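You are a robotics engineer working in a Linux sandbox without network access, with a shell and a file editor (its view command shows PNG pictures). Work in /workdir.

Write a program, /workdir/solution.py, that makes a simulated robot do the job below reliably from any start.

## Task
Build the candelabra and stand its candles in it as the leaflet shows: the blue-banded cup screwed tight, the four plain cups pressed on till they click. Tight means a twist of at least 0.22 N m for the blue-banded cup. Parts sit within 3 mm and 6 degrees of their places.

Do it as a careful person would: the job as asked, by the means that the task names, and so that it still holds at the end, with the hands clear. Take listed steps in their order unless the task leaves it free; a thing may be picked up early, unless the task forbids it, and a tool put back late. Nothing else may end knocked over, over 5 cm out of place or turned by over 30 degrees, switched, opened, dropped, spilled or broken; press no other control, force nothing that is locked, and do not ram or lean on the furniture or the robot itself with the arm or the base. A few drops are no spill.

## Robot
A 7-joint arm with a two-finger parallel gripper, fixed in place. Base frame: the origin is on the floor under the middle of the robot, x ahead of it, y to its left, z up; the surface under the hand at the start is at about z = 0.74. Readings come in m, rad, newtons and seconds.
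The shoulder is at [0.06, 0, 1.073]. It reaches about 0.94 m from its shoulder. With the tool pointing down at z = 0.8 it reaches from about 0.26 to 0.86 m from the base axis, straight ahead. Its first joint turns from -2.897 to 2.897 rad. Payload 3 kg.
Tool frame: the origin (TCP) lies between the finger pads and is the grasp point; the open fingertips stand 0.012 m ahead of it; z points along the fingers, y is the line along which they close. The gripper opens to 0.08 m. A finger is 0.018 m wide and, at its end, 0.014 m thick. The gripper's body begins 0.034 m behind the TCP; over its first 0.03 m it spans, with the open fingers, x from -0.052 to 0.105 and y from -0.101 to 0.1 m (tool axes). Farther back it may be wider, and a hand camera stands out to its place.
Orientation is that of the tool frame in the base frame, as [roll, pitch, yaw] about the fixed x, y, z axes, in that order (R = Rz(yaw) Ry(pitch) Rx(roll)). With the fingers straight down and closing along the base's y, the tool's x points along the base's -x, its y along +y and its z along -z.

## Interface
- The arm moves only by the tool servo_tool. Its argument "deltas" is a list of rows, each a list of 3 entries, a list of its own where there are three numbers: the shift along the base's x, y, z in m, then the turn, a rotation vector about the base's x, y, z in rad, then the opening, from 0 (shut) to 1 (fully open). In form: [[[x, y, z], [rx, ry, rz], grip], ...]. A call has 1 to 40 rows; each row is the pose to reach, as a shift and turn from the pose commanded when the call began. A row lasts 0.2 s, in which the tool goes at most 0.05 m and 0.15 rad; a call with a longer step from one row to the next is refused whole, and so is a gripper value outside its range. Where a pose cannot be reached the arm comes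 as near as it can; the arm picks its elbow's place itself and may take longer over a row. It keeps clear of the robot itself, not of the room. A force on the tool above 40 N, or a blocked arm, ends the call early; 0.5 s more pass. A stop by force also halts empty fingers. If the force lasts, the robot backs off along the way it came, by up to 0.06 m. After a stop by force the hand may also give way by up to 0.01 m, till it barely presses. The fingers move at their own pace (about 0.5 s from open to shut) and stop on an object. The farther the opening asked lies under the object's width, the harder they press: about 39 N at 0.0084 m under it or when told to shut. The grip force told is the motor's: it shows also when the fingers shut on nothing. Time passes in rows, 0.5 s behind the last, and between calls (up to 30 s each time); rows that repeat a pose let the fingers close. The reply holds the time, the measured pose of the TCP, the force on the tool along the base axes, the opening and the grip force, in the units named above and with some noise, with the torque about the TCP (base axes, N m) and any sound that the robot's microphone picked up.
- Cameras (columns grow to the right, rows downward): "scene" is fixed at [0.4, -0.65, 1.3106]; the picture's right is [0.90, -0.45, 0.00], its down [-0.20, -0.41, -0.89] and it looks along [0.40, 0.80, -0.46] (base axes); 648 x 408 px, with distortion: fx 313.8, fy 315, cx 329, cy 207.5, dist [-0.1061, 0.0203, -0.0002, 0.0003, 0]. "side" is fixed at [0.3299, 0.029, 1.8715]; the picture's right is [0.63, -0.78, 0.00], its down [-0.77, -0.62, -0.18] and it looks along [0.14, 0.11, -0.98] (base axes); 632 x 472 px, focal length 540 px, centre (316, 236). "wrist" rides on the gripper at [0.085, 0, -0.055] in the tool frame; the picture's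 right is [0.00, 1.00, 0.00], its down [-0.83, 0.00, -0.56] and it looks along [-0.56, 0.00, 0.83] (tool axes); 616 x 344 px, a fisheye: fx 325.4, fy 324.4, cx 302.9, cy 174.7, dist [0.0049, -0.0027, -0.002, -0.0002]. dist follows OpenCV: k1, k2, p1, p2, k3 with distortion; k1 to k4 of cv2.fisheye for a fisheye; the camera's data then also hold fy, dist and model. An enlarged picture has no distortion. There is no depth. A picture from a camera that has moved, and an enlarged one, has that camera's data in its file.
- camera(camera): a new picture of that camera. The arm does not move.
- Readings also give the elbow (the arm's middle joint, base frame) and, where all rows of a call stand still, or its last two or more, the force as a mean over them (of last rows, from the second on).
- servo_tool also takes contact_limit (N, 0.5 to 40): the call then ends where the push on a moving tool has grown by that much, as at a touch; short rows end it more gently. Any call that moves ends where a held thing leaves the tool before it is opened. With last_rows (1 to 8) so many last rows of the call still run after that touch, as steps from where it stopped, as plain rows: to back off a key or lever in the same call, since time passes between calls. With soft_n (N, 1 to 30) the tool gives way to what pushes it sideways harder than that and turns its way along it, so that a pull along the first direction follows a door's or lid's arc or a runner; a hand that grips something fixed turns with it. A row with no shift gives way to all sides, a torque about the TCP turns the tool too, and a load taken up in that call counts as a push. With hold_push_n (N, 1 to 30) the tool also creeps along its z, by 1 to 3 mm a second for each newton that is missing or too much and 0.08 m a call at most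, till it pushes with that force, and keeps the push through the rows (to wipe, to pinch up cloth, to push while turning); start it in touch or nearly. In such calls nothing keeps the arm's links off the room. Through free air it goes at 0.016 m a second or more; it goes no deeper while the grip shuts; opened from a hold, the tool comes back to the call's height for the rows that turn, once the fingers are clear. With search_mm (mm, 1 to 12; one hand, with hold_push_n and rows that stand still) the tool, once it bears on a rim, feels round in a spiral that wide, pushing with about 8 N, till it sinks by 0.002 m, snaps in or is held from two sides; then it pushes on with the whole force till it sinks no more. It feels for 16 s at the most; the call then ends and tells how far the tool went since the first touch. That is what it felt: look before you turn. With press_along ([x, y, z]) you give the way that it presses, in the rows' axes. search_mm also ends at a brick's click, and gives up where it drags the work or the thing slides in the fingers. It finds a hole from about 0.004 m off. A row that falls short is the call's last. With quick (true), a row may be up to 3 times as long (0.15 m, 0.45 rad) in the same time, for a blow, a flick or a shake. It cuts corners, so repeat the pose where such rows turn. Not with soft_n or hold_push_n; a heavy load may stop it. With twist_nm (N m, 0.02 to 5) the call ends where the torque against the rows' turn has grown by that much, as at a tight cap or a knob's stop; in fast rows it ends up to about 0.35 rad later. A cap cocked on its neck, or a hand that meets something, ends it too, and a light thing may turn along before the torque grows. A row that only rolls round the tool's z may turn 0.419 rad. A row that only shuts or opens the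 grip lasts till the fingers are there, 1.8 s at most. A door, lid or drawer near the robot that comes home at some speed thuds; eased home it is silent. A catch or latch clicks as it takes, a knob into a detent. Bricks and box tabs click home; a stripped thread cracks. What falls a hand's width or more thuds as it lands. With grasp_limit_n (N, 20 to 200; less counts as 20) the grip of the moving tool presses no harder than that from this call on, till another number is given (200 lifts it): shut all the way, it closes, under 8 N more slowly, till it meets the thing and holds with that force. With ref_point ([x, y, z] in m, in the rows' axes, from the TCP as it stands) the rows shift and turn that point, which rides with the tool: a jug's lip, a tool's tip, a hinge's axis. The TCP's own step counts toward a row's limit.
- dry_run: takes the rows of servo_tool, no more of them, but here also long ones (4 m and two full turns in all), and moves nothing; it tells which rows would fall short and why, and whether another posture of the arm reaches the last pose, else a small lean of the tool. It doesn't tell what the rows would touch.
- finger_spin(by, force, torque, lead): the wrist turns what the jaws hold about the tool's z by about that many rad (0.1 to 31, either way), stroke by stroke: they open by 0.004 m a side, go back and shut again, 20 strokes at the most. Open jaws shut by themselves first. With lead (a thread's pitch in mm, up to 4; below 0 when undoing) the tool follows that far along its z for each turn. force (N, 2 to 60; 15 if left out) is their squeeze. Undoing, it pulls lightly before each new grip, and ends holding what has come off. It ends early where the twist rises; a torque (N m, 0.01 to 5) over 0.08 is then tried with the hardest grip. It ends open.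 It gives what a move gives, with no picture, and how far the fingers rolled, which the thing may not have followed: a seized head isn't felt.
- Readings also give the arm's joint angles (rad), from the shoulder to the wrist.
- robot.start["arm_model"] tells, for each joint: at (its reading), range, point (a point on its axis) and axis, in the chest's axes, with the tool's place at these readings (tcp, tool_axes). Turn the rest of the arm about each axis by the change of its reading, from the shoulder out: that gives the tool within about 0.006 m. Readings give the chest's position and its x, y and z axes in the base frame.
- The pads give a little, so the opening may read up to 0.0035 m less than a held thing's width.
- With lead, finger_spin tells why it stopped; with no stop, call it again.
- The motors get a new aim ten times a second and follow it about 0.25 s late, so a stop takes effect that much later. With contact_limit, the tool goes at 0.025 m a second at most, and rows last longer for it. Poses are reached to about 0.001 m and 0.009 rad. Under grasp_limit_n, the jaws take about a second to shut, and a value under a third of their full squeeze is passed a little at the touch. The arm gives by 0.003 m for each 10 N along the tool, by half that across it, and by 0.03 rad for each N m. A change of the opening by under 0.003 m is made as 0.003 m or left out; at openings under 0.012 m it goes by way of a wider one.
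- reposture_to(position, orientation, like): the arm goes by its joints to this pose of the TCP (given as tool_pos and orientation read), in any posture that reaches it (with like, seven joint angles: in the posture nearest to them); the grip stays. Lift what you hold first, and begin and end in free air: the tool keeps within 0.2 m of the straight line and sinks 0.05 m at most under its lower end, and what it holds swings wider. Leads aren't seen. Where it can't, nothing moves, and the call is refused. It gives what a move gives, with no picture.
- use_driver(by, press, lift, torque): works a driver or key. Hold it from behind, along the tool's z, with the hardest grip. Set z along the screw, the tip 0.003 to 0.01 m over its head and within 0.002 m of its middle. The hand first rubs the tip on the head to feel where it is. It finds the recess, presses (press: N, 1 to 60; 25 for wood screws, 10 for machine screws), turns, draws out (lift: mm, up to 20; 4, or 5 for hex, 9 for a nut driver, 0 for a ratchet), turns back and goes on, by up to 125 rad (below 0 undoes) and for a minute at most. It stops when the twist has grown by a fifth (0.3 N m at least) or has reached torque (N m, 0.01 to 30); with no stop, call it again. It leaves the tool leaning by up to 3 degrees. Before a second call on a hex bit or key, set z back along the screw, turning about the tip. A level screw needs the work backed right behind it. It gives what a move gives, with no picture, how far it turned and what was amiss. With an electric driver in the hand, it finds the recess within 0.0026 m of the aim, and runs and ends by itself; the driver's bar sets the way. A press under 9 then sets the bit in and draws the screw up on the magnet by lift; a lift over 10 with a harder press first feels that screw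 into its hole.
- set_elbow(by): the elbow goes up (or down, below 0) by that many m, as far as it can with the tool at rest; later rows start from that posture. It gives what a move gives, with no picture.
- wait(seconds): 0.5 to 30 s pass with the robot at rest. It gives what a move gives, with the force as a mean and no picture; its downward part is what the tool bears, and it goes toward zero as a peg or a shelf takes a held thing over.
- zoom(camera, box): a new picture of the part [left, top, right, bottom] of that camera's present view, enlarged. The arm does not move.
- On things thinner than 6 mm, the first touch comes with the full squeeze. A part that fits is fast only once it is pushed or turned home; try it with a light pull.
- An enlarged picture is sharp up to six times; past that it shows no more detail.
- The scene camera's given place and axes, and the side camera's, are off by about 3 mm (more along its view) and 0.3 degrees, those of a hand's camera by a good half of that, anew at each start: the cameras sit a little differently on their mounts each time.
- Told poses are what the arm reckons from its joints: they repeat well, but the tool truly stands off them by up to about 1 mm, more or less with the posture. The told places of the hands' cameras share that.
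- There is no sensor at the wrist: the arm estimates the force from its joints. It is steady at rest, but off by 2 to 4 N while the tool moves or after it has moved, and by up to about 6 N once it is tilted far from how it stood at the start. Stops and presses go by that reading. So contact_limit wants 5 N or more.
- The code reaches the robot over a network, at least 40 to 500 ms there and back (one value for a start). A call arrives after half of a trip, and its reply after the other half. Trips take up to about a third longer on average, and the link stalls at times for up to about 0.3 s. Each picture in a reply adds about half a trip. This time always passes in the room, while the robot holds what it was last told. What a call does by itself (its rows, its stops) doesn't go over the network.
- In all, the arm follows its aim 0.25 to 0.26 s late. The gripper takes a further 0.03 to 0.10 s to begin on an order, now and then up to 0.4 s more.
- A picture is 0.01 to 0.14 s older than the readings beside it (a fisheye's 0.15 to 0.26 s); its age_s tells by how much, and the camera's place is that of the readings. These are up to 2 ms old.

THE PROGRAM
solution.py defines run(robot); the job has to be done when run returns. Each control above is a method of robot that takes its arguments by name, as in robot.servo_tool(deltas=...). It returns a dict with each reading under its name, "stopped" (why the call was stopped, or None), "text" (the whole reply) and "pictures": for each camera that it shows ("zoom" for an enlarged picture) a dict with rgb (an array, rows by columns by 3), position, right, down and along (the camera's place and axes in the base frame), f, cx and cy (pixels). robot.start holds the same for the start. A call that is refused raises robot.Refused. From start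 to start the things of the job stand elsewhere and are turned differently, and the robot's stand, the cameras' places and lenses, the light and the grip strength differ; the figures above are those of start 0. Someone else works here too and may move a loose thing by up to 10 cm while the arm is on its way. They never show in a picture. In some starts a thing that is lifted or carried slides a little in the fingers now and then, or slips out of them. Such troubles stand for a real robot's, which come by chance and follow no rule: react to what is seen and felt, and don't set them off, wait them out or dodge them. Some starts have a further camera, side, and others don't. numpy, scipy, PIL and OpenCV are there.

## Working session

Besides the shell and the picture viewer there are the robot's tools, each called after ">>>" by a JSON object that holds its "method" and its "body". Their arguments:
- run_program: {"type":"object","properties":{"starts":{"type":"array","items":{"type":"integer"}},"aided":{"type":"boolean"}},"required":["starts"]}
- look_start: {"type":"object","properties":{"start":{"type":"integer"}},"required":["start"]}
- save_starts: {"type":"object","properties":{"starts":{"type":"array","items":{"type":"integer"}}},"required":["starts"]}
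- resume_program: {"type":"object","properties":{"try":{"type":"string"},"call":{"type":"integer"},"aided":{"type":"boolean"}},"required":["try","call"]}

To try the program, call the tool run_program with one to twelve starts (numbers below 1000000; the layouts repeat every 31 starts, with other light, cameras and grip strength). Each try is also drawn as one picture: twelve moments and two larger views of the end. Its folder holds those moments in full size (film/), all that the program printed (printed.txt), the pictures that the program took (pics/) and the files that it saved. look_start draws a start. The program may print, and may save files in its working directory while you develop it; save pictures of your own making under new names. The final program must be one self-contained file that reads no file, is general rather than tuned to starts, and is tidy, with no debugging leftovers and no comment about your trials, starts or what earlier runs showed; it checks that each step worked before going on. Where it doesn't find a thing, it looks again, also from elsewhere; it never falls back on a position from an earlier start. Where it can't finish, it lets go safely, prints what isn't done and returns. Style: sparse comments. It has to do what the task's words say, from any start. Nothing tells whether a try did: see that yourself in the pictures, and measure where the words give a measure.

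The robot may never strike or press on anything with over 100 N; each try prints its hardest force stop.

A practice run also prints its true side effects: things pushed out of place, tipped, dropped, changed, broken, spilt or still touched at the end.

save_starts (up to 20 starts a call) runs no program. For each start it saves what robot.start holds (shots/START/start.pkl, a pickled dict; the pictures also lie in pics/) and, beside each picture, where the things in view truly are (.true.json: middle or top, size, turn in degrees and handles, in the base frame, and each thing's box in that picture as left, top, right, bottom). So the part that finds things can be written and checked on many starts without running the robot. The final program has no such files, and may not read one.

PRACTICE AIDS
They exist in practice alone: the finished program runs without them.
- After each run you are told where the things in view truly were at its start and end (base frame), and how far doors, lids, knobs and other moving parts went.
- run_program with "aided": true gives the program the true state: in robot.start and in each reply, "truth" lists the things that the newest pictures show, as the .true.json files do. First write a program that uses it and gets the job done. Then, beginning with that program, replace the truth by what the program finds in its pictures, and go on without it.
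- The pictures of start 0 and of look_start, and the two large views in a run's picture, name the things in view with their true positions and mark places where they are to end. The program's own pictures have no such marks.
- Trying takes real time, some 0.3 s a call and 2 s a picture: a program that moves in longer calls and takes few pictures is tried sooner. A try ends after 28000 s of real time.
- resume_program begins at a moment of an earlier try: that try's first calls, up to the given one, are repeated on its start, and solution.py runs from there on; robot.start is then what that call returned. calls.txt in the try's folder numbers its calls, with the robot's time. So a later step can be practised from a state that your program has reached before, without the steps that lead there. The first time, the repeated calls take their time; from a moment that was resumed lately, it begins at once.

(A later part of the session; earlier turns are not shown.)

```bash
cd /workdir && cat src/e_arm.py src/f_room.py
```

```text
class Chain:
    """The arm's kinematics, for many poses at once.
    BALLS enclose the forearm: their places from the wrist along the sixth and fifth axes, and their radii."""
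    BALLS = np.array([(-15, 0, 64), (35, 0, 58), (85, 0, 64), (75, -50, 55), (65, -100, 55), (50, -150, 58),
                      (25, -200, 64), (0, -250, 66), (0, -300, 66), (0, -384, 100)]) * MM

    def __init__(self, start):
        model, chest = start["arm_model"], np.array(start["chest position"])
        self.rest = np.array(model["at"])
        self.axes, self.points = unit(model["axis"]), np.array(model["point"]) + chest
        self.shoulder = self.points[0]
        self.tool = Pose(np.array(model["tcp"]) + chest, np.array(model["tool_axes"]).T)
        self.low, self.high = np.array(model["range"]).T
        self.low[[0, 3]], self.high[[0, 3]] = (-2.0, 0.56), (2.0, 2.9)  # clear of the stand, the elbow bent

    def forward(self, q):
        """The tool's places and axes, and a point on each joint with its axis."""
        R, shift, points, axes = np.tile(np.eye(3), (len(q), 1, 1)), 0, [], []
        for i, (point, axis) in enumerate(zip(self.points, self.axes)):
            points.append(R @ point + shift)
            axes.append(R @ axis)
            R = R @ turn(np.outer(q[:, i] - self.rest[i], axis))
            shift = points[-1] - R @ point
        return R @ self.tool.p + shift, R @ self.tool.R, np.stack(points, 1), np.stack(axes, 1)

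    def solve(self, poses, q=None, steps=45):
        """Joint angles for the poses, and how far they stay from their ends (below 0: out of reach)."""
        p, R = np.array([pose.p for pose in poses]), np.array([pose.R for pose in poses])
        if q is None:
            middle = (self.low[6] + self.high[6]) / 2
            q = np.tile([0, 0.1, 0, 2, 0, 1, 0], (len(p), 1))
            q[:, 0] = heading((p - self.shoulder).T)
            q[:, 6] = middle + wrap(q[:, 0] - np.arctan2(-R[:, 0, 1], R[:, 1, 1]) - middle)
        q = np.broadcast_to(q, (len(p), 7))
        for step in range(steps):
            now, axes_now, points, axes = self.forward(q)
            miss = np.c_[p - now, 0.25 * Rotation.from_matrix(R @ axes_now.transpose(0, 2, 1)).as_rotvec()]
            J = np.concatenate([np.cross(axes, now[:, None] - points), 0.25 * axes], 2)
            inverse = J @ np.linalg.inv(J.transpose(0, 2, 1) @ J + 1e-4 * np.eye(6))
            wish = 0.5 * (np.maximum(self.low + 0.4 - q, 0) - np.maximum(q - self.high + 0.4, 0))
            wish[:, 0], wish[:, 2] = 0, -0.12 * q[:, 2]
            wish *= step < steps - 7
            change = wish + (inverse @ (miss - (wish[:, None] @ J)[:, 0])[..., None])[..., 0]
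            change /= np.maximum(1, np.abs(change).max(1, keepdims=True) / 0.25)
            q = np.clip(q + change, self.low, self.high)
        slack = np.minimum((q - self.low) * [1, 1, 1, 0.6, 1, 1, 1], self.high - q).min(1)
        return q, np.where((np.linalg.norm(miss, axis=1) < MM) & (slack > 0), slack, -1)

    def balls(self, q):
        _, _, points, axes = self.forward(q)
        return points[:, 5, None] + self.BALLS[:, :2] @ axes[:, [5, 4]]


def hand_blocks(width):
    """The hand as rounded blocks in the tool's frame: middles, half sizes, radii. Fingers come first."""
    w = width / 2 / MM
    blocks = np.array([
        (-9, 9, w, w + 14, -7, 12, 0), (-9, 9, -w - 14, -w, -7, 12, 0),
        (-10, 10, w + 2, w + 20, -20, -7, 0), (-10, 10, -w - 20, -w - 2, -20, -7, 0),
        (-11, 11, w + 2, w + 28, -40, -20, 0), (-11, 11, -w - 28, -w - 2, -40, -20, 0),
        (-14, 14, -98, 94, -50, -40, 6), (-16, 16, -94, 90, -92, -55, 10), (-50, -28, -12, 12, -79, -47, 2),
        (89, 90, -6, 6, -66, -66, 18), (55, 72, -3, 3, -80, -78, 7), (25, 52, -3, 3, -92, -88, 7),
        (0, 0, 0, 0, -225, -140, 47), (-15, 15, -80, -40, -140, -125, 12)]) * MM
    low, high = blocks[:, 0:6:2], blocks[:, 1:6:2]
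    return (low + high) / 2, (high - low) / 2, blocks[:, 6]


def tool_axes(facing, tilt=0.0):
    """Axes of a hand whose camera looks toward facing. Tilt swings the fingers that way too."""
    return turn(UP * facing) @ turn([0, -tilt, 0]) @ np.diag([-1.0, 1.0, -1.0])


class Dropped(Trouble):
    """The held part has left the fingers."""


class OutOfReach(Trouble):
    """The arm fell short of a pose."""


class Arm:
    OPEN = 80 * MM

    def __init__(self, robot):
        self.robot, self.chain = robot, Chain(robot.start)
        self.opening, self.clicks = self.OPEN, 0
        self.note(robot.start)

    def note(self, reply):
        self.width, self.q = reply["width"], np.array(reply["joint angles"])
        self.clicks += any(sound in reply["text"] for sound in ("snap", "click"))
        self.pose = Pose(np.array(reply["tool_pos"]), Rotation.from_euler("xyz", reply["orientation"]).as_matrix())
        return reply

    def run(self, poses, **options):
        """Sends poses as rows. Tells whether a contact cut them short."""
        origin = self.pose
        for first in range(0, len(poses), 40):
            rows = [[(pose.p - origin.p).tolist(), turn_between(origin.R, pose.R).tolist(), self.opening / self.OPEN]
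                    for pose in poses[first:first + 40]]
            reply = self.note(self.robot.servo_tool(deltas=rows, **options))
            if "left the tool" in (reply["stopped"] or ""):
                raise Dropped("the part slipped out of the fingers")
            if reply["stopped"]:
                return True
            if "out of reach" in reply["text"] and np.linalg.norm(self.pose.p - poses[:first + 40][-1].p) > 2 * MM:
                raise OutOfReach("a pose was out of reach")
            origin = poses[first:first + 40][-1]
        return False

    def follow(self, path, speed=0.2, **options):
        """Goes through the poses of path, starting and ending softly."""
        path = [self.pose, *path]
        cost = [max(np.linalg.norm(b.p - a.p) / speed, np.linalg.norm(turn_between(a.R, b.R)) / 0.6, 1e-6)
                for a, b in zip(path, path[1:])]
        times = np.r_[0, np.cumsum(cost)]
        count = int(times[-1] / 0.2) + 3
        pace = np.minimum(np.minimum(np.arange(count) + 1, np.arange(count, 0, -1)), 3)
        at = np.cumsum(pace) / pace.sum() * times[-1]
        places = np.array([np.interp(at, times, column) for column in np.array([pose.p for pose in path]).T]).T
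        axes = Slerp(times, Rotation.from_matrix([pose.R for pose in path]))(np.minimum(at, times[-1])).as_matrix()
        return self.run([*map(Pose, places, axes), path[-1]], **options)

    def move(self, *path, speed=0.2):
        """Follows a path. If something is in the way, it goes back."""
        trail = [self.pose, *path]
        if self.follow(path, speed):
            passed = np.argmin([np.linalg.norm(pose.p - self.pose.p) for pose in trail])
            self.follow(trail[:max(passed, 1)][::-1], 0.08)
            raise Trouble("the arm met something on its way")

    def feel(self, goal, limit=7, speed=0.02):
        """Moves slowly toward goal and tells whether it touched something."""
        return self.follow([goal], speed, contact_limit=limit)

    def rise(self, by, speed=0.1):
        self.move(self.pose.shifted(UP * by), speed=speed)

    def lifted(self, pose, q, z):
        """Two poses with joint angles on the way up to height z: straight up, then in or out to stay in reach."""
        inward = -level(heading(pose.p - self.chain.shoulder))
        heights, offsets = np.linspace(max(z, pose.p[2]), pose.p[2], 8), sorted(np.arange(-4, 9) * 0.03, key=abs)
        way = [(pose, q)]
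        for goals in ([Pose(at_height(pose.p, h), pose.R) for h in heights],
                      [Pose(at_height(pose.p + inward * d, heights[0]), pose.R) for d in offsets]):
            angles, slack = self.chain.solve(goals, q, 25)
            best = np.argmax(np.minimum(slack, 0.08))
            way.append((goals[best], angles[best]) if slack[best] > 0 else way[-1])
        return way[1:]

    def rise_to(self, z):
        if self.pose.p[2] < z:
            self.move(*(pose for pose, _ in self.lifted(self.pose, self.q, z)))

    def route(self, goal, z):
        """The way from above the tool to above goal at about height z, even in the joints: poses and angles."""
        down = self.lifted(goal, self.chain.solve([goal])[0][0], z)
        stations = self.lifted(self.pose, self.q, z) + down[::-1]
        q = [np.linspace(qa, qb, int(max(np.linalg.norm(b.p - a.p) / 0.025, np.abs(qb - qa).max() / 0.08)) + 2)
             for (a, qa), (b, qb) in zip(stations, stations[1:])]
        q = np.vstack(q)
        return list(map(Pose, *self.chain.forward(q)[:2])), q

    def fingers(self, opening):
        self.opening = float(np.clip(opening, 0, self.OPEN))
        self.run([self.pose] * 3)

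    def reposture(self, pose, q):
        angles = Rotation.from_matrix(pose.R).as_euler("xyz")
        try:
            self.robot.reposture_to(position=pose.p.tolist(), orientation=angles.tolist(), like=q.tolist())
        except self.robot.Refused:
            return False
        self.note(self.robot.wait(seconds=0.5))
        return True


class Pads:
    """The edges of the open fingers' pads that face the camera, in the tool's frame."""
    height = 0.0
    LINES = np.array([[(8.8, 49.1, -5), (8.8, 49.1, 8)], [(8.8, 41, 9.3), (8.8, 48, 9.3)],
                      [(8.8, 41, -5.8), (8.8, 48, -5.8)], [(-8, 48.15, -5.8), (8, 48.15, -5.8)],
                      [(-8.4, 41, -5.8), (-8.4, 47.5, -5.8)]]) * MM

    def edges(self, eye, step):
        lines = np.vstack([self.LINES, self.LINES * [1, -1, 1]])
        return (np.linspace(lines[:, 0], lines[:, 1], 10, axis=1).reshape(-1, 3),
                np.repeat(unit(lines[:, 1] - lines[:, 0]), 10, axis=0))


class Camera:
    """The wrist camera, brought into line with the arm's readings and with the fingers."""
    MOUNT = Pose(np.array([0.085, 0, -0.055]), np.array([[0, 1, 0], unit([-125, 0, -85]), unit([-85, 0, 125])]).T)

    def __init__(self, arm):
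        self.arm, self.mount, self.errors = arm, self.MOUNT, []
        self.last = self.view(arm.robot.start["pictures"]["wrist"])

    def view(self, picture):
        told = Pose(np.array(picture["position"]), np.array([picture[k] for k in ("right", "down", "along")]).T)
        expected = self.arm.pose @ self.MOUNT
        self.errors.append(np.r_[expected.p - told.p, turn_between(told.R, expected.R)])
        error = np.median(self.errors, axis=0)
        tool = self.arm.pose = Pose(told.p + error[:3], turn(error[3:]) @ told.R) @ self.MOUNT.inverse()
        middle, half, _ = (part[:6] for part in hand_blocks(self.arm.width))

        def hidden(points):
            start = self.mount.p - middle
            way = (tool.local(points) - self.mount.p)[..., None, :] + 1e-9
            a, b = (-half - 1.5 * MM - start) / way, (half + 1.5 * MM - start) / way
            return (np.minimum(a, b).max(-1) < np.minimum(np.maximum(a, b).min(-1), 1)).any(-1)

        return View(picture, tool @ self.mount, hidden)

    def wide(self):
        self.last = self.view(self.arm.robot.camera(camera="wrist")["pictures"]["wrist"])
        return self.last

    def close(self, point, radius):
        """An enlarged picture of what lies within radius of point."""
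        camera = self.arm.pose @ self.mount
        u, v = self.last.project(self.last.camera.point(camera.local(point)))
        half = max(25, self.last.f * radius / np.linalg.norm(point - camera.p))
        if not self.last.inside(u, v):
            raise Trouble("the place is out of the camera's sight")
        rows, cols = self.last.rgb.shape[:2]
        box = np.clip([u - half, v - half, u + half, v + half], 0, [cols, rows] * 2).astype(int).tolist()
        return self.view(self.arm.robot.zoom(camera="wrist", box=box)["pictures"]["zoom"])

    def calibrate(self):
        """Finds the camera's true place on the hand from the open fingers. Tells whether they showed well."""
        views = [self.close(self.arm.pose.point([0, y, 0]), 22 * MM) for y in (-46 * MM, 46 * MM)]
        tool, (right, down, along) = self.arm.pose, views[0].camera.R.T
        for view in views:
            view.hidden = None
        free = freedom([2 * MM * right, 2 * MM * down, 4 * MM * along])
        starts = [tool.shifted((along * a + down * d) * MM) for a in (-6, -2, 2, 6) for d in (-1.5, 1.5)]
        best = max((refine(views, Pads(), start, free) for start in starts), key=lambda m: m.score)
        if best.score > 0.7:
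            self.mount = self.mount.shifted(-tool.local(best.pose.p))
        return best.score > 0.7

    def aimed(self, point, distance, facing, slant=0.0):
        """The tool's pose from which the camera looks at point, slant off the vertical."""
        R = tool_axes(facing, slant - np.arccos(self.mount.R[2, 2]))
        return Pose(point - R @ (self.mount.p + self.mount.axis * distance), R)


def disc(radius):
    size = 2 * int(round(radius)) + 1
    return cv2.getStructuringElement(cv2.MORPH_ELLIPSE, (size, size))


def grown(mask, by):
    return cv2.dilate(mask.astype(np.uint8), disc(by)) > 0


def large_patches(mask, area):
    _, labels, stats, _ = cv2.connectedComponentsWithStats(mask.astype(np.uint8), connectivity=4)
    return mask & (stats[:, cv2.CC_STAT_AREA] >= area)[labels]


def roughness(view):
    smooth = cv2.GaussianBlur(view.contrast, (0, 0), 0.8)
    return np.sqrt(sum((cv2.Sobel(smooth, -1, *d) ** 2).sum(2) for d in ((1, 0), (0, 1)))) / 8


def table_tone(views):
    """The most common tone of the smooth and light parts of the pictures."""
    tones = np.vstack([cv2.blur(v.tones, (5, 5))[(roughness(v) < 0.01) & (v.rgb[..., 1] > 90)][::7] for v in views])
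    counts, *edges = np.histogram2d(*tones[:, :2].T, bins=np.arange(-0.5, 0.5, 0.005))
    peak = np.unravel_index(ndimage.gaussian_filter(counts, 1.5).argmax(), counts.shape)
    near = np.linalg.norm(tones[:, :2] - edges[0][list(peak)], axis=1) < 0.02
    return np.median(tones[near], axis=0)


def materials(view, tone):
    """Masks of what a picture shows, by its tones against the table's."""
    red, yellow, light = (view.tones - tone).transpose(2, 0, 1)
    brass = yellow - 0.9 * red > 0.27
    grey = (np.abs(red) < 0.06) & (np.abs(yellow) < 0.08) & (light < 0.3) & (light > -0.9)
    if tone[2] < np.log(250):
        grey &= ~grown(view.rgb.min(2) > 250, 1)  # white paper burns out before the table does
    rough = roughness(view)
    table = large_patches(~grown(~grey | (rough > max(0.011, 3 * np.percentile(rough, 15))), 2), 3500)
    plain = grey & (rough < 0.028)
    table = grey & grown(ndimage.binary_dilation(table, iterations=9, mask=plain), 2)
    brown = ~brass & (red > 0.13) & (yellow > 0.17)
    brown = large_patches(grown(~grown(~brown, 2), 2), 500)
    return dict(brass=brass, plain=plain, table=table, wood=brown & (red < yellow), ground=table | brown)


class Plan:
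    """What pictures from above show of each place of a level grid, at any height."""
    CELL, CELLS, SPREAD, SIZE = 4 * MM, 520, 1.7, 900
    BITS = ["seen", "brass", "plain", "table", "wood", "ground"]

    def __init__(self, views, middle):
        self.corner = middle[:2] - self.CELL * self.CELLS / 2
        self.tone, self.sheets = table_tone(views), []
        slopes = np.linspace(-self.SPREAD, self.SPREAD, self.SIZE)
        rays = np.stack([*np.meshgrid(slopes, slopes), np.full((self.SIZE,) * 2, -1.0)], -1)
        for view in views:
            u, v = (a.astype(np.float32) for a in view.project(view.eye + rays))
            rows, cols = view.rgb.shape[:2]
            seen = view.shows(view.eye + view.ray(*np.meshgrid(np.arange(0.0, cols, 4), np.arange(0.0, rows, 4))))
            seen = cv2.resize(cv2.erode(seen.astype(np.uint8), disc(1)), (cols, rows)) > 0
            masks = dict(materials(view, self.tone), seen=seen)
            bits = np.packbits([masks[name] & seen for name in self.BITS], axis=0, bitorder="little")[0]
            bits, grey = cv2.remap(bits, u, v, cv2.INTER_NEAREST), lookup(view.contrast, u, v)[..., 2]
            grain = cv2.GaussianBlur(grey, (0, 0), 1.5) - cv2.GaussianBlur(grey, (0, 0), 5)
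            grain *= (bits > 0) / np.sqrt(cv2.GaussianBlur(grain ** 2, (0, 0), 6) + 1e-3)
            grain = np.clip(32 * grain, -127, 127).round().astype(np.int8)
            self.sheets.append((view.eye, dict(bits=bits, grain=grain)))

    def layers(self, name, z):
        for eye, sheet in self.sheets:
            scale = (self.SIZE - 1) / (2 * self.SPREAD * (eye[2] - z))
            mapping = np.c_[np.eye(2) * scale * self.CELL, (self.corner - eye[:2]) * scale + (self.SIZE - 1) / 2]
            yield cv2.warpAffine(sheet[name], mapping, (self.CELLS,) * 2, flags=cv2.WARP_INVERSE_MAP)

    def votes(self, name, z):
        return sum(bits >> self.BITS.index(name) & 1 for bits in self.layers("bits", z))

    def share(self, name, z):
        return self.votes(name, z) / np.maximum(self.votes("seen", z), 2)

    def heights(self, table):
        """How high things reach over each place: up to where the ground shows behind them or,
        for broad things with a pattern, up to the level at which the pictures agree."""
        levels = np.arange(4, 320, 6) * MM
        top, solid = np.zeros((self.CELLS,) * 2), True
        agreement = np.zeros((len(levels), *top.shape), np.float32)
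        for i, h in enumerate(levels):
            seen, ground = self.votes("seen", table + h), self.votes("ground", table + h)
            solid = (solid | (h < 62 * MM)) & (seen >= 2) & (ground == 0)
            top[solid] = h
            grains = [grain / np.float32(32) for grain in self.layers("grain", table + h)]
            pairs = np.maximum(seen * (seen - np.float32(1)), 6)
            agreement[i] = (sum(grains) ** 2 - sum(g * g for g in grains)) / pairs * (ground <= seen // 3)
        ndimage.gaussian_filter(agreement, (1, 2.5, 2.5), output=agreement)
        sure = large_patches(agreement.max(0) > 0.2, 400)
        surface = ndimage.median_filter(levels[agreement.argmax(0)], 5)
        distance, nearest = ndimage.distance_transform_edt(~sure, return_indices=True)
        broad = grown(~grown(top == 0, 9), 14)
        ceiling = surface[tuple(nearest)] + 15 * MM + 2 * distance * self.CELL
        top = np.where(broad, np.minimum(top, ceiling), top)
        top *= ndimage.binary_opening(top > 0, np.ones((2, 2))) | (top > 80 * MM)
        return np.maximum(top, surface * (sure & grown(broad, 10) & (surface > 80 * MM)))

    def table_level(self, guess, views):
        """The table's height, from the broad brass foot that stands on it."""
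        levels = guess + np.arange(-0.08, 0.08, 0.004)
        z = levels[np.argmax([(self.share("brass", z) ** 4).sum() for z in levels])]
        depth = ndimage.distance_transform_edt(grown(self.share("brass", z) > 0.5, 1))
        place = self.place(np.unravel_index(cv2.blur(depth, (5, 5)).argmax(), depth.shape))
        fit = refine(views, FOOT, Pose(at_height(place, z - 10 * MM)), freedom(np.eye(3) * 10 * MM), 8 * MM)
        return fit.pose.p[2]

    def table_top(self, z):
        bare = large_patches(self.share("table", z) > 0.5, 500) & (self.votes("seen", z) > 2)
        top = np.zeros(bare.shape, np.uint8)
        if not bare.any():
            raise Trouble("the table was not seen")
        return cv2.fillConvexPoly(top, cv2.convexHull(cv2.findNonZero(bare.astype(np.uint8))), 1) > 0

    def boards(self, z):
        """Wooden holders, with the places that their parts hide."""
        wood = large_patches(grown(~grown(self.share("wood", z) < 0.5, 1), 1), 60)
        outlines, _ = cv2.findContours(wood.astype(np.uint8), cv2.RETR_EXTERNAL, cv2.CHAIN_APPROX_SIMPLE)
        filled = np.zeros(wood.shape, np.uint8)
        for outline in outlines:
            cv2.fillConvexPoly(filled, cv2.convexHull(outline), 1)
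        return (filled > 0) & (self.share("table", z) < 0.5)

    def place(self, cell):
        return np.r_[self.corner + np.array(cell[::-1]) * self.CELL, 0]

    def distances(self, point):
        x, y = (self.corner - point[:2])[:, None] + np.arange(self.CELLS) * self.CELL
        return np.hypot(x, y[:, None])

    def cells(self, points):
        index = np.clip(np.round((points[..., :2] - self.corner) / self.CELL).astype(int), 0, self.CELLS - 1)
        return index[..., 1], index[..., 0]

    def spot(self, cell):
        mask = np.zeros((self.CELLS,) * 2, bool)
        mask[cell] = True
        return mask

    def at(self, image, points):
        return image[self.cells(points)]
```

```bash
cd /workdir && cat src/g_relief.py src/h_survey.py
```

```text
@cache
def hand_points(opening_mm):
    """Points on the hand's faces, in the tool's frame."""
    points = []
    for index, (middle, half, radius) in enumerate(zip(*hand_blocks(opening_mm * MM))):
        pitch = (4 if index < 6 else 6 if radius < 30 * MM else 9) * MM
        ticks = [np.linspace(-size, size, int(2 * size / pitch) + 2) for size in half + radius]
        grid = np.stack(np.meshgrid(*ticks), -1).reshape(-1, 3)
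        grid = grid[(np.abs(grid) > half + radius - 1e-6).any(1)]
        core = np.clip(grid, -half, half)
        points.append(middle + core + unit(grid - core) * radius)
    return np.vstack(points)


UNDERSIDE = on_sphere(360)[:200]
WRIST_SWEEP = np.array([level(a) * r + UP * z for r, z in [(r, -0.155) for r in np.arange(0.06, 0.2, 0.016)]
                        + [(0.19, z) for z in np.arange(-0.265, -0.16, 0.018)]
                        for a in np.arange(0, 2 * np.pi, 0.016 / r)])


class Relief:
    """The height of everything in the way, and how near the arm comes to it."""
    CELL = Plan.CELL / 2
    MARGINS = np.array([0, 3, 7, 14, 30]) * MM
    BLOCKED = 50

    def __init__(self, room, surfaces):
        self.corner, self.table, self.chain = room.plan.corner, room.table, room.arm.chain
        top = np.kron(room.fixed, np.ones((2, 2), np.float32))
        for points in surfaces:
            np.maximum.at(top, self.cells(points), (points[:, 2] - self.table).astype(np.float32))
        self.top = top = np.where(top > 0, top, np.float32(-1))
        self.maps = [cv2.dilate(top, disc(m / self.CELL)) + self.table + MM + m / 4 for m in self.MARGINS]

    def cells(self, points):
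        index = np.clip(((points[..., :2] - self.corner) / self.CELL + 1).astype(int), 0, 2 * Plan.CELLS - 1)
        return index[..., 1], index[..., 0]

    def within(self, points):
        """For each margin, how many of the points come that near to something."""
        cells = self.cells(points)
        return np.array([(points[..., 2] < top[cells]).sum(-1) for top in self.maps])

    def arm_within(self, q):
        """The same for the forearm in each posture, the table included."""
        points = self.chain.balls(q)[:, :, None] + Chain.BALLS[:, 2, None, None] * UNDERSIDE
        points = points.reshape(len(q), -1, 3)
        return self.within(points) + (points[..., 2] < self.table + self.MARGINS[:, None, None]).sum(-1)

    def risks(self, poses, opening, rise=0.06):
        """A cost for each pose of the hand. It is BLOCKED or more if the fingertips may graze something or the
        forearm comes very near, and far more if anything else touches or if there is no reach to rise from it."""
        opening = np.broadcast_to(opening, len(poses))
        q, slack = self.chain.solve(poses)
        slack = np.minimum(slack, self.chain.solve([pose.shifted(UP * rise) for pose in poses], q, 16)[1])
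        risk = np.where(slack < 0.03, 10 * self.BLOCKED, 40 * np.maximum(0.3 - slack, 0))
        for i, near_arm in zip(np.nonzero(slack >= 0.03)[0], self.arm_within(q).T[slack >= 0.03]):
            points = hand_points(round(opening[i] / MM))
            hand = poses[i].point(points)
            near_hand = self.within(hand)
            nearness = np.sqrt(near_hand) @ [4, 1.5, 0.5, 0.15, 0.03] + np.sqrt(near_arm) @ [6, 0, 0, 2, 0.7]
            struck = near_arm[0] or near_hand[0] and self.within(hand + UP * 12 * MM * (points[:, 2:] >= -7 * MM))[0]
            risk[i] += self.BLOCKED + nearness if near_hand[0] or near_arm[2] else 30 * np.tanh(nearness / 30)
            risk[i] += 4 * self.BLOCKED * bool(struck or hand[:, 2].min() < self.table + 1.8 * MM)
        return risk

    def passable(self, path, q, points):
        """Whether the arm, and points that ride with the tool, touch nothing once the path has left its start."""
        away = np.array([apart(pose.p, path[0].p) > 5 * MM for pose in path])
        swept = np.array([pose.point(points) for pose in path])
        return not (self.within(swept)[0] + self.arm_within(q)[0])[away].any()

    def crowding(self, path, q, points):
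        """How much of the arm, and of points that ride with the tool, comes near to something along a path."""
        swept = np.vstack([pose.point(points) for pose in path]) - UP * 10 * MM
        near_hand, near_arm = self.within(swept), self.arm_within(q).sum(1)
        return near_hand @ [100, 0, 30, 5, 1] + near_arm @ [300, 0, 0, 30, 0] + 100 * (swept[:, 2] < self.table).sum()


def looseness(part, rise=MM):
    """How a part at rest may differ from its pose."""
    if part.lying:
        return freedom(np.eye(3) * 5 * MM, unit([np.cross(UP, part.pose.axis), UP]) * 8 * DEG)
    turns = [UP * 8 * DEG] if part.kind.model is BRANCH else np.eye(3)[:2] * DEG
    return freedom(np.diag([5 * MM, 5 * MM, rise]), turns)


def bore(view, centre):
    """The ball's pose at centre. Its axis is the one about which its pattern repeats seven times."""
    axes, spots, toward = on_sphere(4000)[2000:], on_sphere(1000), unit(view.eye - centre)
    spots = spots[spots @ toward > 0.4]

    def likeness(angle):
        twins = spots @ turn(axes * angle)
        a, b = (lookup(view.tones, *view.project(centre + d * GLOBE.radius))[..., 2] for d in (spots, twins))
        a, b = (np.tanh((light - np.median(a)) / (a.std() + 0.05)) for light in (a, b))
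        both = (twins @ toward > 0.4) * (np.abs(axes @ spots.T) < 0.95)
        return (a * b * both).sum(1) / np.sqrt((a * a * both).sum(1) * (b * b * both).sum(1) + 100)

    scores = likeness(2 * np.pi / 7) - np.maximum(likeness(np.pi / 7), 0)
    axis = axes[scores.argmax()]
    R = turn(UP * heading(axis)) @ turn([0, np.arccos(axis[2]) * (axis[2] < 0.97), 0])
    return Match(Pose(centre - R[:, 2] * BALL.height / 2, R), scores.max())


def find_ball(view, centre, spread):
    starts = scan(view, GLOBE, [Pose(centre - UP * GLOBE.radius)], spread)
    globes = [refine([view], GLOBE, start, freedom(np.diag([5, 5, 1]) * MM)) for start in starts]
    matches = [bore(view, globe.pose.along(GLOBE.radius)) for globe in globes if globe.score > 0.4]
    return max(matches, key=lambda m: m.score, default=Match(Pose(centre), 0.0))


def has_colour(view, part, tone):
    """Whether what the view shows inside the part's outline is of its kind's colours."""
    u, v = view.project(part.surface)
    inside, mask = view.inside(u, v), np.zeros(view.rgb.shape[:2], bool)
    mask[v[inside].astype(int), u[inside].astype(int)] = True
    gap = 1.5 * MM / view.pixel(part.centre)
    mask = ~grown(~grown(mask, gap), 1.4 * gap)
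    if not mask.any():
        return False
    tones, glare = view.tones[mask] - tone, (view.rgb[mask].max(1) > 248).mean() > 0.2
    brass, blue = (tones[:, 1] - 0.9 * tones[:, 0] > 0.2).mean(), (tones[:, 1] < -0.08).mean()
    (red, yellow), light = np.median(tones[:, :2], axis=0), np.percentile(tones[:, 2], 90)
    return dict(brass=brass > (0.45 if part.kind.model is BRANCH else 0.8) and blue < 0.08,
                banded=brass > 0.2 and blue > 0.15,
                china=brass < 0.12 and blue > 0.04 and (glare or abs(red) < 0.1 and light > -0.4),
                blue=red < -0.09 and yellow < -0.15,
                cream=brass < 0.1 and blue < 0.3 and (glare or 0.03 < yellow < 0.2 and red < 0.15))[part.kind.colour]


class Room:
    """What is on the table: loose parts, parts already built in, and a height map of all else."""
    SAFE = 0.42

    def __init__(self, arm, camera):
        self.arm, self.camera = arm, camera
        self.loose, self.built, self.strangers = [], [], []
        self.table = self.plan = self.fixed = self.wood = self.top = None
        self.sector = np.array([-63, 117]) * DEG
        self.surveys = 0

    def relief(self, *without, extra=()):
        return Relief(self, [part.surface for part in self.loose + self.built if part not in without] + list(extra))

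    def hover(self, poses, costs=0):
        """Goes, high over everything, to the cheapest of the poses that is well in reach."""
        q, slack = self.arm.chain.solve(poses)
        order = np.argsort(np.where(slack > 0.03, costs - np.minimum(slack, 0.2), np.inf), kind="stable")
        return any(slack[i] > 0.03 and self.arm.reposture(poses[i], q[i]) for i in order[:4])

    def sweep(self, table):
        """Pictures straight down from two arcs round the robot."""
        views, shoulder = [], self.arm.chain.shoulder
        angles = np.arange(self.sector[0], self.sector[1] + DEG, 18 * DEG) + (0, 6, -6)[self.surveys % 3] * DEG
        for reach, facings, arc in ((0.45, (90, 0, -90), angles), (0.75, (165, 195, -110), angles[:0:-1] - 9 * DEG)):
            for angle in arc:
                point = at_height(shoulder + reach * level(angle), table)
                if self.hover([self.camera.aimed(point, 0.56, angle + facing * DEG) for facing in facings]):
                    views.append(self.camera.wide())
        return views

    def zoom_on(self, point, radius):
        """An enlarged slanting picture of a place, taken from high up and from where little hides it."""
        facings = heading(point - self.arm.chain.shoulder) + np.roll([20, 90, -50, 150, 190, -110], -self.surveys) * DEG
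        poses = [self.camera.aimed(point, (self.table + 0.52 - point[2]) / np.cos(slant), facing, slant)
                 for slant in np.array([28, 15, 38, 46]) * DEG for facing in facings]
        rays = unit([pose.point(self.camera.mount.p) - point for pose in poses])
        hiding = self.relief().within(point + rays[:, None] * np.arange(0.08, 0.35, 0.01)[:, None])[2]
        if self.hover(poses, np.repeat([0, 0.2], len(poses) // 2) + 0.03 * hiding):
            return self.camera.close(point, radius)
        return None

    def guesses(self, kind, place, lean):
        """Poses that a part with its middle near place may have."""
        on_wood = int(self.plan.at(grown(self.wood, 4 * (kind.model is CANDLE and lean == 0)), place))
        if lean == 0:
            yaws = np.arange(0, 90, 3) if kind.model is BRANCH else [0]
            return [Pose(at_height(place, self.table + kind.perch[on_wood] * MM), turn(UP * a * DEG)) for a in yaws]
        return [resting(kind, place, self.table + 8 * MM * on_wood, lean * DEG, toward * DEG)
                for toward in range(0, 360, 15 if lean < 180 else 360)]

    def matches(self, view, place, kind, lean):
        if kind.model is BALL:
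            return [find_ball(view, at_height(place, self.table + 17 * MM), 0.02)]
        spread = 0.045 if kind.model is CANDLE and lean else 0.018
        starts = scan(view, kind.model, self.guesses(kind, place, lean), spread)
        return [refine([view], kind.model, start, looseness(Part(kind, start), 3 * MM)) for start in starts]

    def recognise(self, view, place, kinds):
        """The part of one of these kinds that the view shows at place, if any."""
        best, merit = None, 0.0
        for kind in kinds:
            for lean in kind.rests + (76, 100, 55, 115) * (kind.model in (CUP, BLUE_CUP)):
                needless = kind.model is BALL or merit and kind.model is CANDLE
                if merit > 0.17 and lean not in kind.rests or lean and needless:
                    continue
                for match in self.matches(view, place, kind, lean):
                    if match.score - kind.least > merit and has_colour(view, Part(kind, match.pose), self.plan.tone):
                        best, merit = Part(kind, match.pose), match.score - kind.least
        if best:
            ray = best.centre - view.eye
            sunk = self.table - best.surface[:, 2].min()
            best.pose = best.pose.shifted(ray / ray[2] * max(sunk, 0))
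        return best

    def identify(self, place, kinds):
        size = max(max(kind.model.radius, kind.model.height * 0.6) for kind in kinds)
        view = self.zoom_on(at_height(place, self.table + min(size * 0.6, 0.05)), size + 20 * MM)
        return view and self.recognise(view, place, kinds)

    def vacant(self, place):
        return all(apart(place, part.centre) > 12 * MM for part in self.loose + self.built)

    def add(self, part):
        """Takes a part into the stock, unless it is known already."""
        new = bool(part) and self.vacant(part.centre)
        self.loose += [part] * new
        return new

    def find_again(self, lost):
        """Looks for a part at, or below, the place where it was last."""
        self.arm.rise_to(self.table + self.SAFE)
        return self.add(self.identify(at_height(lost.centre, 0), [lost.kind]))

    def footprint(self, part, margin):
        mask = np.zeros(self.fixed.shape, bool)
        mask[self.plan.cells(part.surface)] = True
        return grown(ndimage.binary_fill_holes(mask), margin / Plan.CELL)

    def candidates(self, place, radius, brass):
        """The kinds of part that a patch of that size and colour can be."""
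        ring = np.array([[level((a + 90 * k) * DEG) for k in range(4)] for a in range(0, 90, 2)])
        share = self.plan.at(brass, place + ring * radius * 0.7).mean()
        if radius > 40 * MM:
            return [KINDS["foot"]] if share > 0.3 else []
        spokes = self.plan.at(grown(self.fixed > 10 * MM, 3), place + np.multiply.outer([0.035, 0.055, 0.075], ring))
        sizes = {"stem": (15, 40), "pan": (18, 40), "ball": (11, 26), "plain cup": (7, 26), "blue-banded cup": (9, 26),
                 "collar": (7, 26), "blue candle": (0, 18), "cream candle": (0, 18)}
        if spokes.mean((0, 2)).max() > 0.9:
            sizes = {"branch": (9, 40), **sizes}
        shares = dict(brass=(0.2, 1), banded=(0, 0.95))
        return [KINDS[name] for name, (low, high) in sizes.items() if low * MM <= radius <= high * MM
                and np.clip(share, *shares.get(KINDS[name].colour, (0, 0.4))) == share]

    def survey(self, missing=()):
        """Looks over the whole table and takes stock; farther and more closely if some kinds of part are missing."""
        guess = self.table or self.arm.robot.start["tool_pos"][2] - 0.295
        self.arm.rise_to(guess + self.SAFE)
        self.arm.fingers(Arm.OPEN)
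        if missing:
            self.sector[0] = -117 * DEG
        self.chart(self.sweep(guess), guess)
        self.take_stock(missing)
        self.surveys += 1

    def chart(self, views, guess):
        self.plan = plan = Plan(views, self.arm.chain.shoulder)
        self.table = self.table or plan.table_level(guess, views)
        self.fixed, self.wood = plan.heights(self.table), plan.boards(self.table + 8 * MM)
        self.top = plan.table_top(self.table)

    def patches(self, mask):
        """The places and radii of a mask's patches, the largest first, leaving out parts as they become known."""
        plan, known = self.plan, []
        mask = mask & grown(self.top, 5) & (plan.distances(self.arm.chain.shoulder) < 0.97)
        while True:
            for part in self.built[:1] + self.loose:
                if part not in known:
                    known.append(part)
                    mask &= ~self.footprint(part, 7 * MM)
            depth = ndimage.distance_transform_edt(mask) * Plan.CELL
            depth *= (depth > 7 * MM) | (self.fixed > 70 * MM)
            if not depth.any():
                return
            cell = np.unravel_index((cv2.blur(depth, (3, 3)) * (depth > 0)).argmax(), depth.shape)
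            yield plan.place(cell), depth[cell]
            unexplained = all(part in known for part in self.loose)
            mask &= ~grown(plan.spot(cell), depth[cell] / Plan.CELL + 2 * unexplained)

    def take_stock(self, missing):
        earlier, self.loose = self.loose, []
        brass = self.plan.share("brass", self.table + 16 * MM)
        things = (self.fixed > 10 * MM) | (brass > 0.7)
        broad = grown(~grown(~things, 11), 16) & ~grown(~grown(brass < 0.3, 2), 3)
        for mask in (things & ~broad | (brass > 0.7), brass > 0.55):
            for place, radius in self.patches(mask):
                kinds = self.candidates(place, radius, brass)
                kinds += [kind for kind in missing if kind not in kinds and 7 * MM < radius < 50 * MM]
                part = next((p for p in earlier if apart(p.centre, place) < 9 * MM and p not in self.loose), None)
                if not part and kinds and (missing or all(apart(place, other) > 0.01 for other in self.strangers)):
                    part = self.identify(place, kinds)
                if not self.add(part):
                    self.strangers.append(place)
        for part in earlier:
            if self.vacant(part.centre):
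                self.find_again(part)
        self.leave_only_fixtures()

    def leave_only_fixtures(self):
        """Takes the known parts out of the height map, and puts in the wooden holders and their pegs."""
        board = self.wood & grown(~grown(~self.wood, 18), 28)
        brass = np.max([self.plan.share("brass", self.table + h * MM) for h in (12, 16, 20)], axis=0)
        pegs = board & (brass > 0.25)
        for part in self.loose + self.built:
            self.fixed[self.footprint(part, 8 * MM)] = 0
            pegs &= ~self.footprint(part, 4 * MM)
            if part.kind.model is PAN and self.plan.at(board, part.centre):
                pegs |= self.plan.spot(self.plan.cells(part.centre))
        pale = self.wood | grown(~grown(self.fixed < 0.12, 5), 25)
        empty = (self.plan.votes("plain", self.table + 8 * MM) > 1)
        self.fixed *= large_patches((self.fixed > 0) & (pale | ~empty), 8)
        self.fixed = np.maximum(self.fixed, np.select([grown(pegs, 1), board, self.wood], [26 * MM, 8 * MM, 25 * MM]))

    def clearings(self, part, count=5):
        """The freest places of the table within easy reach, away from the candelabra."""
        reach = self.plan.distances(self.arm.chain.shoulder)
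        free = self.top & (self.fixed == 0) & (self.plan.distances(self.built[0].centre) > 0.125)
        for other in self.loose:
            if other is not part:
                free &= ~self.footprint(other, 0)
        room = ndimage.distance_transform_edt(free) * Plan.CELL * (reach > 0.3) * (reach < 0.75)
        places = []
        while len(places) < count and room.max() > 30 * MM:
            places.append(self.plan.place(np.unravel_index(room.argmax(), room.shape)))
            room *= self.plan.distances(places[-1]) > 0.06
        return places
```

```bash
cd /workdir && cat src/i_hand.py
```

```text
class Misjudged(Trouble):
    """From close by, a part turns out to stand or lie otherwise than was thought."""


class Grip(NamedTuple):
    """The hand's pose and opening round a part, and the part's pose in the tool's frame once it is held."""
    pose: Pose = None
    opening: float = 0.0
    hold: Pose = None
    cost: float = np.inf


def girth(kind, hold):
    """A part's width between the pads."""
    if abs(hold.axis[1]) < 0.15:
        return kind.span * MM
    x, y, _ = hold.point(kind.model.surface).T
    return np.ptp(y[np.abs(x) < 9 * MM])


def jaws(kind, hold):
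    return girth(kind, hold) + (24 if kind.model is BRANCH else 10) * MM


def grips(part, tilts):
    """The ways to take a part squarely, with these tilts of the hand."""
    kind, toward = part.kind, heading(-part.pose.axis)
    if part.lying:
        ways = [(toward, tilt) for tilt in tilts] + [(toward + np.pi, 0)] * (0 in tilts)
    elif kind.model is BRANCH:
        ways = [(heading(part.pose.R[:, 0]) + a * DEG, 0) for a in range(45, 360, 90)]
    else:
        ways = [(a * DEG, tilt) for tilt in tilts for a in range(0, 360, 15)]
    found = []
    for (facing, tilt), higher in product(ways, (0, 3, 6)):
        R = tool_axes(facing, tilt * DEG)
        pose = Pose(part.pose.along(kind.grip * MM) + UP * higher * MM - R[:, 2] * Hand.PAD, R)
        hold = pose.inverse() @ part.pose
        found.append(Grip(pose, jaws(kind, hold), hold, 1.5 * higher + abs(tilt - tilts[0]) / 3))
    return found


def pinches(part, shoulder):
    """Any grip, however askew, at which the pads meet a part at about opposite points."""
    ways = list(product(range(0, 360, 15), (0, 15, -15, 30, -30, -45), [0]))
    if apart(part.centre, shoulder) > 0.8:
        inward = heading(shoulder - part.centre) / DEG
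        ways += product(inward + np.arange(-24, 25, 8), (-34, -38, -42, -48), (-150, -135, -45, -30, 30, 45, 135, 150))
    surface, found = part.surface[::5], []
    passing = np.vstack([surface - UP * lower * MM for lower in range(0, 50, 8)])
    for (facing, tilt, spin), share, higher in product(ways, (0.4, 0.55, 0.7, 0.85), (0, 3, 6)):
        R = tool_axes(facing * DEG, tilt * DEG) @ turn(UP * spin * DEG)
        pose = Pose(part.pose.along(share * part.kind.model.height) - R[:, 2] * (Hand.PAD + higher * MM), R)
        x, y, z = (points := pose.local(surface)).T
        between = points[(np.abs(x) < 9 * MM) & (z < 9.5 * MM)]
        low, high = between[:, 1].min(initial=0), between[:, 1].max(initial=0)
        if not low < 0 < high or high - low < 0.7 * part.kind.span * MM or z.min() < -31 * MM:
            continue
        left, right = (between[np.abs(between[:, 1] - end) < 0.6 * MM].mean(0) for end in (low, high))
        skew, pose = np.arccos(unit(right - left)[1]), pose.shifted(R[:, 1] * (low + high) / 2)
        x, y, z = pose.local(passing).T
        opening = 2 * np.abs(y[(np.abs(x) < 10 * MM) & (z < 12 * MM)]).max() + 8 * MM
        if skew < 28 * DEG and opening < Arm.OPEN + 3 * MM:
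            lever = np.hypot(*pose.local(part.centre)[::2])
            cost = higher + 20 * skew + 400 * lever + abs(tilt) / 8 + 5 * bool(spin)
            found.append(Grip(pose, min(opening, Arm.OPEN), pose.inverse() @ part.pose, cost))
    return found


def alike(a, b):
    """Whether two poses are turned about the same way."""
    return np.trace(a.R.T @ b.R) > 2.85


def squared(hold):
    """The same hold of a round part, rolled so that its x axis is on the side the fingers point to."""
    x = unit(np.cross(hold.axis, np.cross([1e-3, 0, 1], hold.axis)))
    return Pose(hold.p, np.c_[x, np.cross(hold.axis, x), hold.axis])


def remembered(outlook):
    """Works an outlook out only once for holds that are much alike."""
    known = {}

    def recall(hold):
        key = tuple(np.round(hold.axis, 1))
        if key not in known:
            known[key] = outlook(hold)
        return known[key]

    return recall


class Hand:
    """Looks at parts, takes them, carries them and puts them down."""
    PAD = 3 * MM
    HOVER = 55 * MM
    TURNING = (30, 20, 10)

    def __init__(self, arm, camera, room):
        self.arm, self.camera, self.room = arm, camera, room
        self.part = self.hold = None
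        self.failed = []

    def lowest_route(self, relief, goal):
        points, routes = hand_points(round(self.arm.width / MM))[::3], []
        if self.part:
            points = np.vstack([points, self.hold.point(self.part.kind.model.surface[::7])])
        base = max(self.arm.pose.p[2], goal.p[2])
        for z in np.arange(base, max(base + 0.01, self.room.table + 0.5), 0.04):
            path, q = self.arm.route(goal, z)
            if relief.passable(path, q, points):
                routes.append((relief.crowding(path, q, np.vstack([points, WRIST_SWEEP])), path))
                if not routes[-1][0]:
                    break
        if not routes:
            raise OutOfReach("there is no free way")
        return min(routes, key=lambda route: route[0])[1]

    def can_sink(self, relief, goal):
        """Whether the arm, in the posture that it has come to, gets down to goal as freely as was planned."""
        arm = self.arm
        way = [Pose(p, goal.R) for p in np.linspace(goal.p, arm.pose.p, 6)]
        (q, slack), planned = arm.chain.solve(way, arm.q, 7), arm.chain.solve(way)[0]
        if slack.min() < 0.02 or abs(q[0, 2] - planned[0, 2]) > (1.3 if self.part else 0.7):
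            return False
        return (relief.arm_within(q).sum(1) <= 1.5 * relief.arm_within(planned).sum(1))[:4].all()

    def travel(self, goal, sink=HOVER):
        """Goes up, across and down to goal, in a posture from which the hand can sink that much farther."""
        arm, relief, safe = self.arm, self.room.relief(), self.room.table + Room.SAFE
        (q,), (slack,) = arm.chain.solve([goal])
        if slack < 0:
            raise OutOfReach("the place is out of reach")
        try:
            arm.move(*self.lowest_route(relief, goal))
            twisted = not self.can_sink(relief, goal.shifted(-UP * sink))
        except OutOfReach:
            twisted = True
        if twisted:
            (top, _), highest = arm.lifted(goal, q, safe)
            arm.rise_to(safe)
            if not arm.reposture(*highest):
                raise Trouble("the arm found no way there")
            arm.move(top, goal)
        elif np.linalg.norm(arm.pose.p - goal.p) > 2 * MM:
            arm.move(goal)

    def risks(self, relief, poses, opening, rise=HOVER):
        """Costs of poses, with those set back that went wrong before or lie far from the present one."""
        risk = relief.risks(poses, opening, rise)
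        for i, pose in enumerate(poses):
            risk[i] += 0.6 * np.arccos(np.clip((np.trace(pose.R.T @ self.arm.pose.R) - 1) / 2, -1, 1))
            failures = sum(apart(pose.p, bad.p) < 12 * MM and alike(pose, bad) for bad in self.failed)
            risk[i] += min(9 * failures, 15)
        return risk

    def sight(self, part, spread, free, turns=(0,), on_pin=False):
        """Finds a part anew near where it is thought to be: beside it or, on a pin, above it."""
        model = part.kind.model
        view = self.camera.close(part.centre, np.hypot(model.radius, model.height / 2) + spread)
        poses = [part.pose.turned(UP * a * DEG, part.centre) for a in turns]
        ways = [UP, view.camera.R[:, 0] / 2] if on_pin else np.eye(3)[:2]
        if model is BALL and not on_pin:
            match = find_ball(view, part.centre, spread)
        else:
            match = locate([view], model, poses, free, spread, ways)
        for rise in (7, -7) if match.score < 0.9 and model is not BALL and not on_pin else ():
            if part.surface[:, 2].min() + rise * MM > self.room.table - 3 * MM:
                other = locate([view], model, [pose.shifted(UP * rise * MM) for pose in poses], free, spread)
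                match = other if other.score > match.score + 0.07 else match
        return match.pose if match.score > part.kind.least else None

    def face(self, part, distance, slant, other_than=()):
        """Brings the camera to where it has a free view of a part."""
        relief, point = self.room.relief(), part.centre
        poses = [self.camera.aimed(point, distance + farther, a * DEG, (slant - less) * DEG)
                 for farther, less in ((0, 0), (0.05, 14), (0.15, 14)) for a in range(0, 360, 20)]
        risk = self.risks(relief, poses, self.arm.width, 0)
        risk = np.where(risk < Relief.BLOCKED, risk + np.repeat([0, 6, 12], 18), np.inf)
        for i, pose in enumerate(poses):
            ray = unit(pose.point(self.camera.mount.p) - point)
            risk[i] += 15 * relief.within(point + np.outer(np.arange(0.06, 0.2, 0.004), ray))[2].any()
            risk[i] += 12 * any(pose.R[:, 1] @ seen.R[:, 1] > 0.5 for seen in other_than)
        if risk.min() == np.inf:
            raise Trouble(f"the {part.kind.name} cannot be looked at")
        self.travel(poses[risk.argmin()], 0)
        return poses[risk.argmin()]

    def best_grip(self, part, tilts, outlook=None, relief=None):
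        """The grip that costs least, together with the outlook of what it is taken for.
        Without tilts any pinch will do, even one that may graze something."""
        options = grips(part, tilts) if tilts else pinches(part, self.arm.chain.shoulder)
        risk = self.risks(relief or self.room.relief(part), [g.pose for g in options], [g.opening for g in options])
        best = Grip()
        for i in np.argsort(risk + [grip.cost for grip in options]):
            cost = risk[i] + options[i].cost
            if risk[i] < Relief.BLOCKED * (1 if tilts else 2.5) and cost < best.cost:
                cost += outlook(options[i].hold) if outlook else 0
                best = min(best, options[i]._replace(cost=cost), key=lambda grip: grip.cost)
        return best

    def grasp(self, part, tilts, outlook=None):
        """Shuts the fingers on a part, after a last look from just above it."""
        arm, kind = self.arm, part.kind
        for looks in range(4):
            grip = self.best_grip(part, tilts, outlook)
            if grip.pose is None:
                raise (Misjudged if looks else Trouble)(f"the {kind.name} cannot be gripped")
            above = grip.pose.shifted(UP * self.HOVER)
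            if looks and np.linalg.norm(above.p - arm.pose.p) < 15 * MM and alike(above, arm.pose):
                break
            self.failed.append(grip.pose)
            self.travel(above)
            self.failed.pop()
            turns = (0, -7, 7) if part.lying or kind.model is BRANCH else (0,)
            pose = self.sight(part, 12 * MM, looseness(part), turns)
            if pose is None:
                self.room.loose.remove(part)
                raise Trouble(f"the {kind.name} is no longer where it was")
            part.pose, earlier = pose, part.pose
            if abs(pose.axis @ earlier.axis) < 0.9:
                raise Misjudged(f"the {kind.name} has rolled over")
        else:
            raise Trouble(f"no grip on the {kind.name} could be settled on")
        self.failed.append(grip.pose)
        arm.opening = grip.opening
        arm.move(above, above)
        if arm.feel(grip.pose, 8, 0.025) and arm.feel(grip.pose, 6, 0.012):
            arm.rise(self.HOVER)
            raise Trouble(f"the fingers met something beside the {kind.name}")
        arm.fingers(0)
        if not (kind.span - (7 if tilts else 14)) * MM < arm.width < girth(kind, grip.hold) + (3 if tilts else 8) * MM:
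            arm.fingers(grip.opening)
            arm.rise(self.HOVER)
            raise Trouble(f"the fingers missed the {kind.name}")
        self.room.loose.remove(part)
        self.part, self.hold = part, grip.hold
        self.failed.pop()

    def take(self, part, tilts, outlook=None):
        self.grasp(part, tilts, outlook)
        self.arm.rise(self.HOVER, 0.06)

    def review(self):
        """Sees how the held part sits in the fingers."""
        arm, kind = self.arm, self.part.kind
        model = BARE_CANDLE if kind.model is CANDLE else kind.model
        if arm.width < kind.span * MM / 2:
            raise Dropped(f"the {kind.name} slipped out of the fingers")
        size = np.hypot(model.radius, model.height / 2)
        view = self.camera.close(arm.pose.point(self.hold.along(model.height / 2)), min(size, 0.06) + 12 * MM)
        pose, pads, (x, y, z) = arm.pose @ self.hold, arm.pose.along(self.PAD), arm.pose.R.T
        turns = [x * DEG * (3 if model is PAN else 1), y * 4 * DEG, z * 2 * DEG]
        free = freedom([x * MM, y * MM / 2, z * 2 * MM], turns, pose.along(model.height / 2) - pads)
        pitches = [0] if model is BALL else [0, -3, 3, -6, 6, -10, 10, -15, 15, -22, 22]
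        rolls = [0, -4, 4, -8, 8] if model is PAN else [0]
        starts = [pose.turned((y * pitch + x * roll) * DEG, pads) for pitch, roll in product(pitches, rolls)]
        unmoved = refine([view], model, pose, free)
        moved = [refine([view], model, start, free) for start in scan(view, model, starts, 22 * MM, [z, y / 15], 6)]
        match = max([unmoved, *moved], key=lambda m: m.score + 0.03 * (m is unmoved))
        if match.score < 0.5:
            raise Trouble(f"the {kind.name} does not show in the fingers as it should")
        self.hold = arm.pose.inverse() @ match.pose

    def aligned(self, hand, goal):
        """The pose next to hand that puts the held part's bottom and axis onto goal's."""
        part = hand @ self.hold
        swing = Rotation.align_vectors([goal.axis], [part.axis])[0].as_rotvec()
        return hand.turned(swing, part.p).shifted(goal.p - part.p)

    def release(self, rise=HOVER):
        """Opens the fingers and leaves the part where it is."""
        part, part.pose = self.part, self.arm.pose @ self.hold
        self.part = None
        self.arm.fingers(jaws(part.kind, self.hold))
        self.arm.rise(rise)
        return part

    def best_rest(self, part, hold, lean, tilts, extra=()):
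        """Where to put a part down with that lean, so that it can be taken with these tilts of the hand."""
        relief, opening, best = self.room.relief(part, extra=extra), jaws(part.kind, hold), (np.inf, None, None)
        for rank, place in enumerate(self.room.clearings(part)):
            if 1.5 * rank > best[0]:
                break
            rests = [resting(part.kind, place, self.room.table, lean * DEG, a * DEG) for a in range(0, 360, 20)]
            if 25 < lean < 155:
                after = [grips(Part(part.kind, rest), tilts[:1])[1] for rest in rests]
                later = relief.risks([grip.pose for grip in after], after[0].opening)
            else:
                later = np.full(len(rests), self.best_grip(Part(part.kind, rests[0]), tilts, None, relief).cost)
            for drop in (0, 3, 6, 12, 21):
                poses = [rest.shifted(UP * drop * MM) @ squared(hold).inverse() for rest in rests]
                risk = self.risks(relief, poses, opening)
                cost = np.where((risk < Relief.BLOCKED) & (later < Relief.BLOCKED), risk + later, np.inf)
                cost += 1.5 * rank + 2 * drop
                if cost.min() < best[0]:
                    best = cost.min(), poses[cost.argmin()], rests[cost.argmin()].shifted(UP * drop * MM)
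                if best[0] < 2 * drop + 20:
                    break
        return best

    def put_down(self, lean, tilts, extra=(), look=True):
        _, pose, rest = self.best_rest(self.part, self.hold, lean, tilts, extra)
        if pose is None:
            raise Trouble(f"there is no free place for the {self.part.kind.name}")
        self.travel(pose.shifted(UP * self.HOVER))
        if look:
            self.review()
        pose = self.aligned(pose, rest)
        lowest = pose.point(hand_points(round(jaws(self.part.kind, self.hold) / MM)))[:, 2].min()
        pose = pose.shifted(UP * max(-0.5 * MM, self.room.table + 1.5 * MM - lowest))
        self.arm.move(pose.shifted(UP * 10 * MM), speed=0.08)
        if self.arm.feel(pose, 7, 0.01) and self.arm.pose.p[2] > pose.p[2] + 3 * MM:
            self.arm.feel(pose, 9, 0.01)
        part = self.release()
        toward = heading(part.pose.axis if part.lying else part.pose.R[:, 0])
        part.pose = resting(part.kind, part.centre, self.room.table, lean * DEG, toward)
        self.room.loose.append(part)
```

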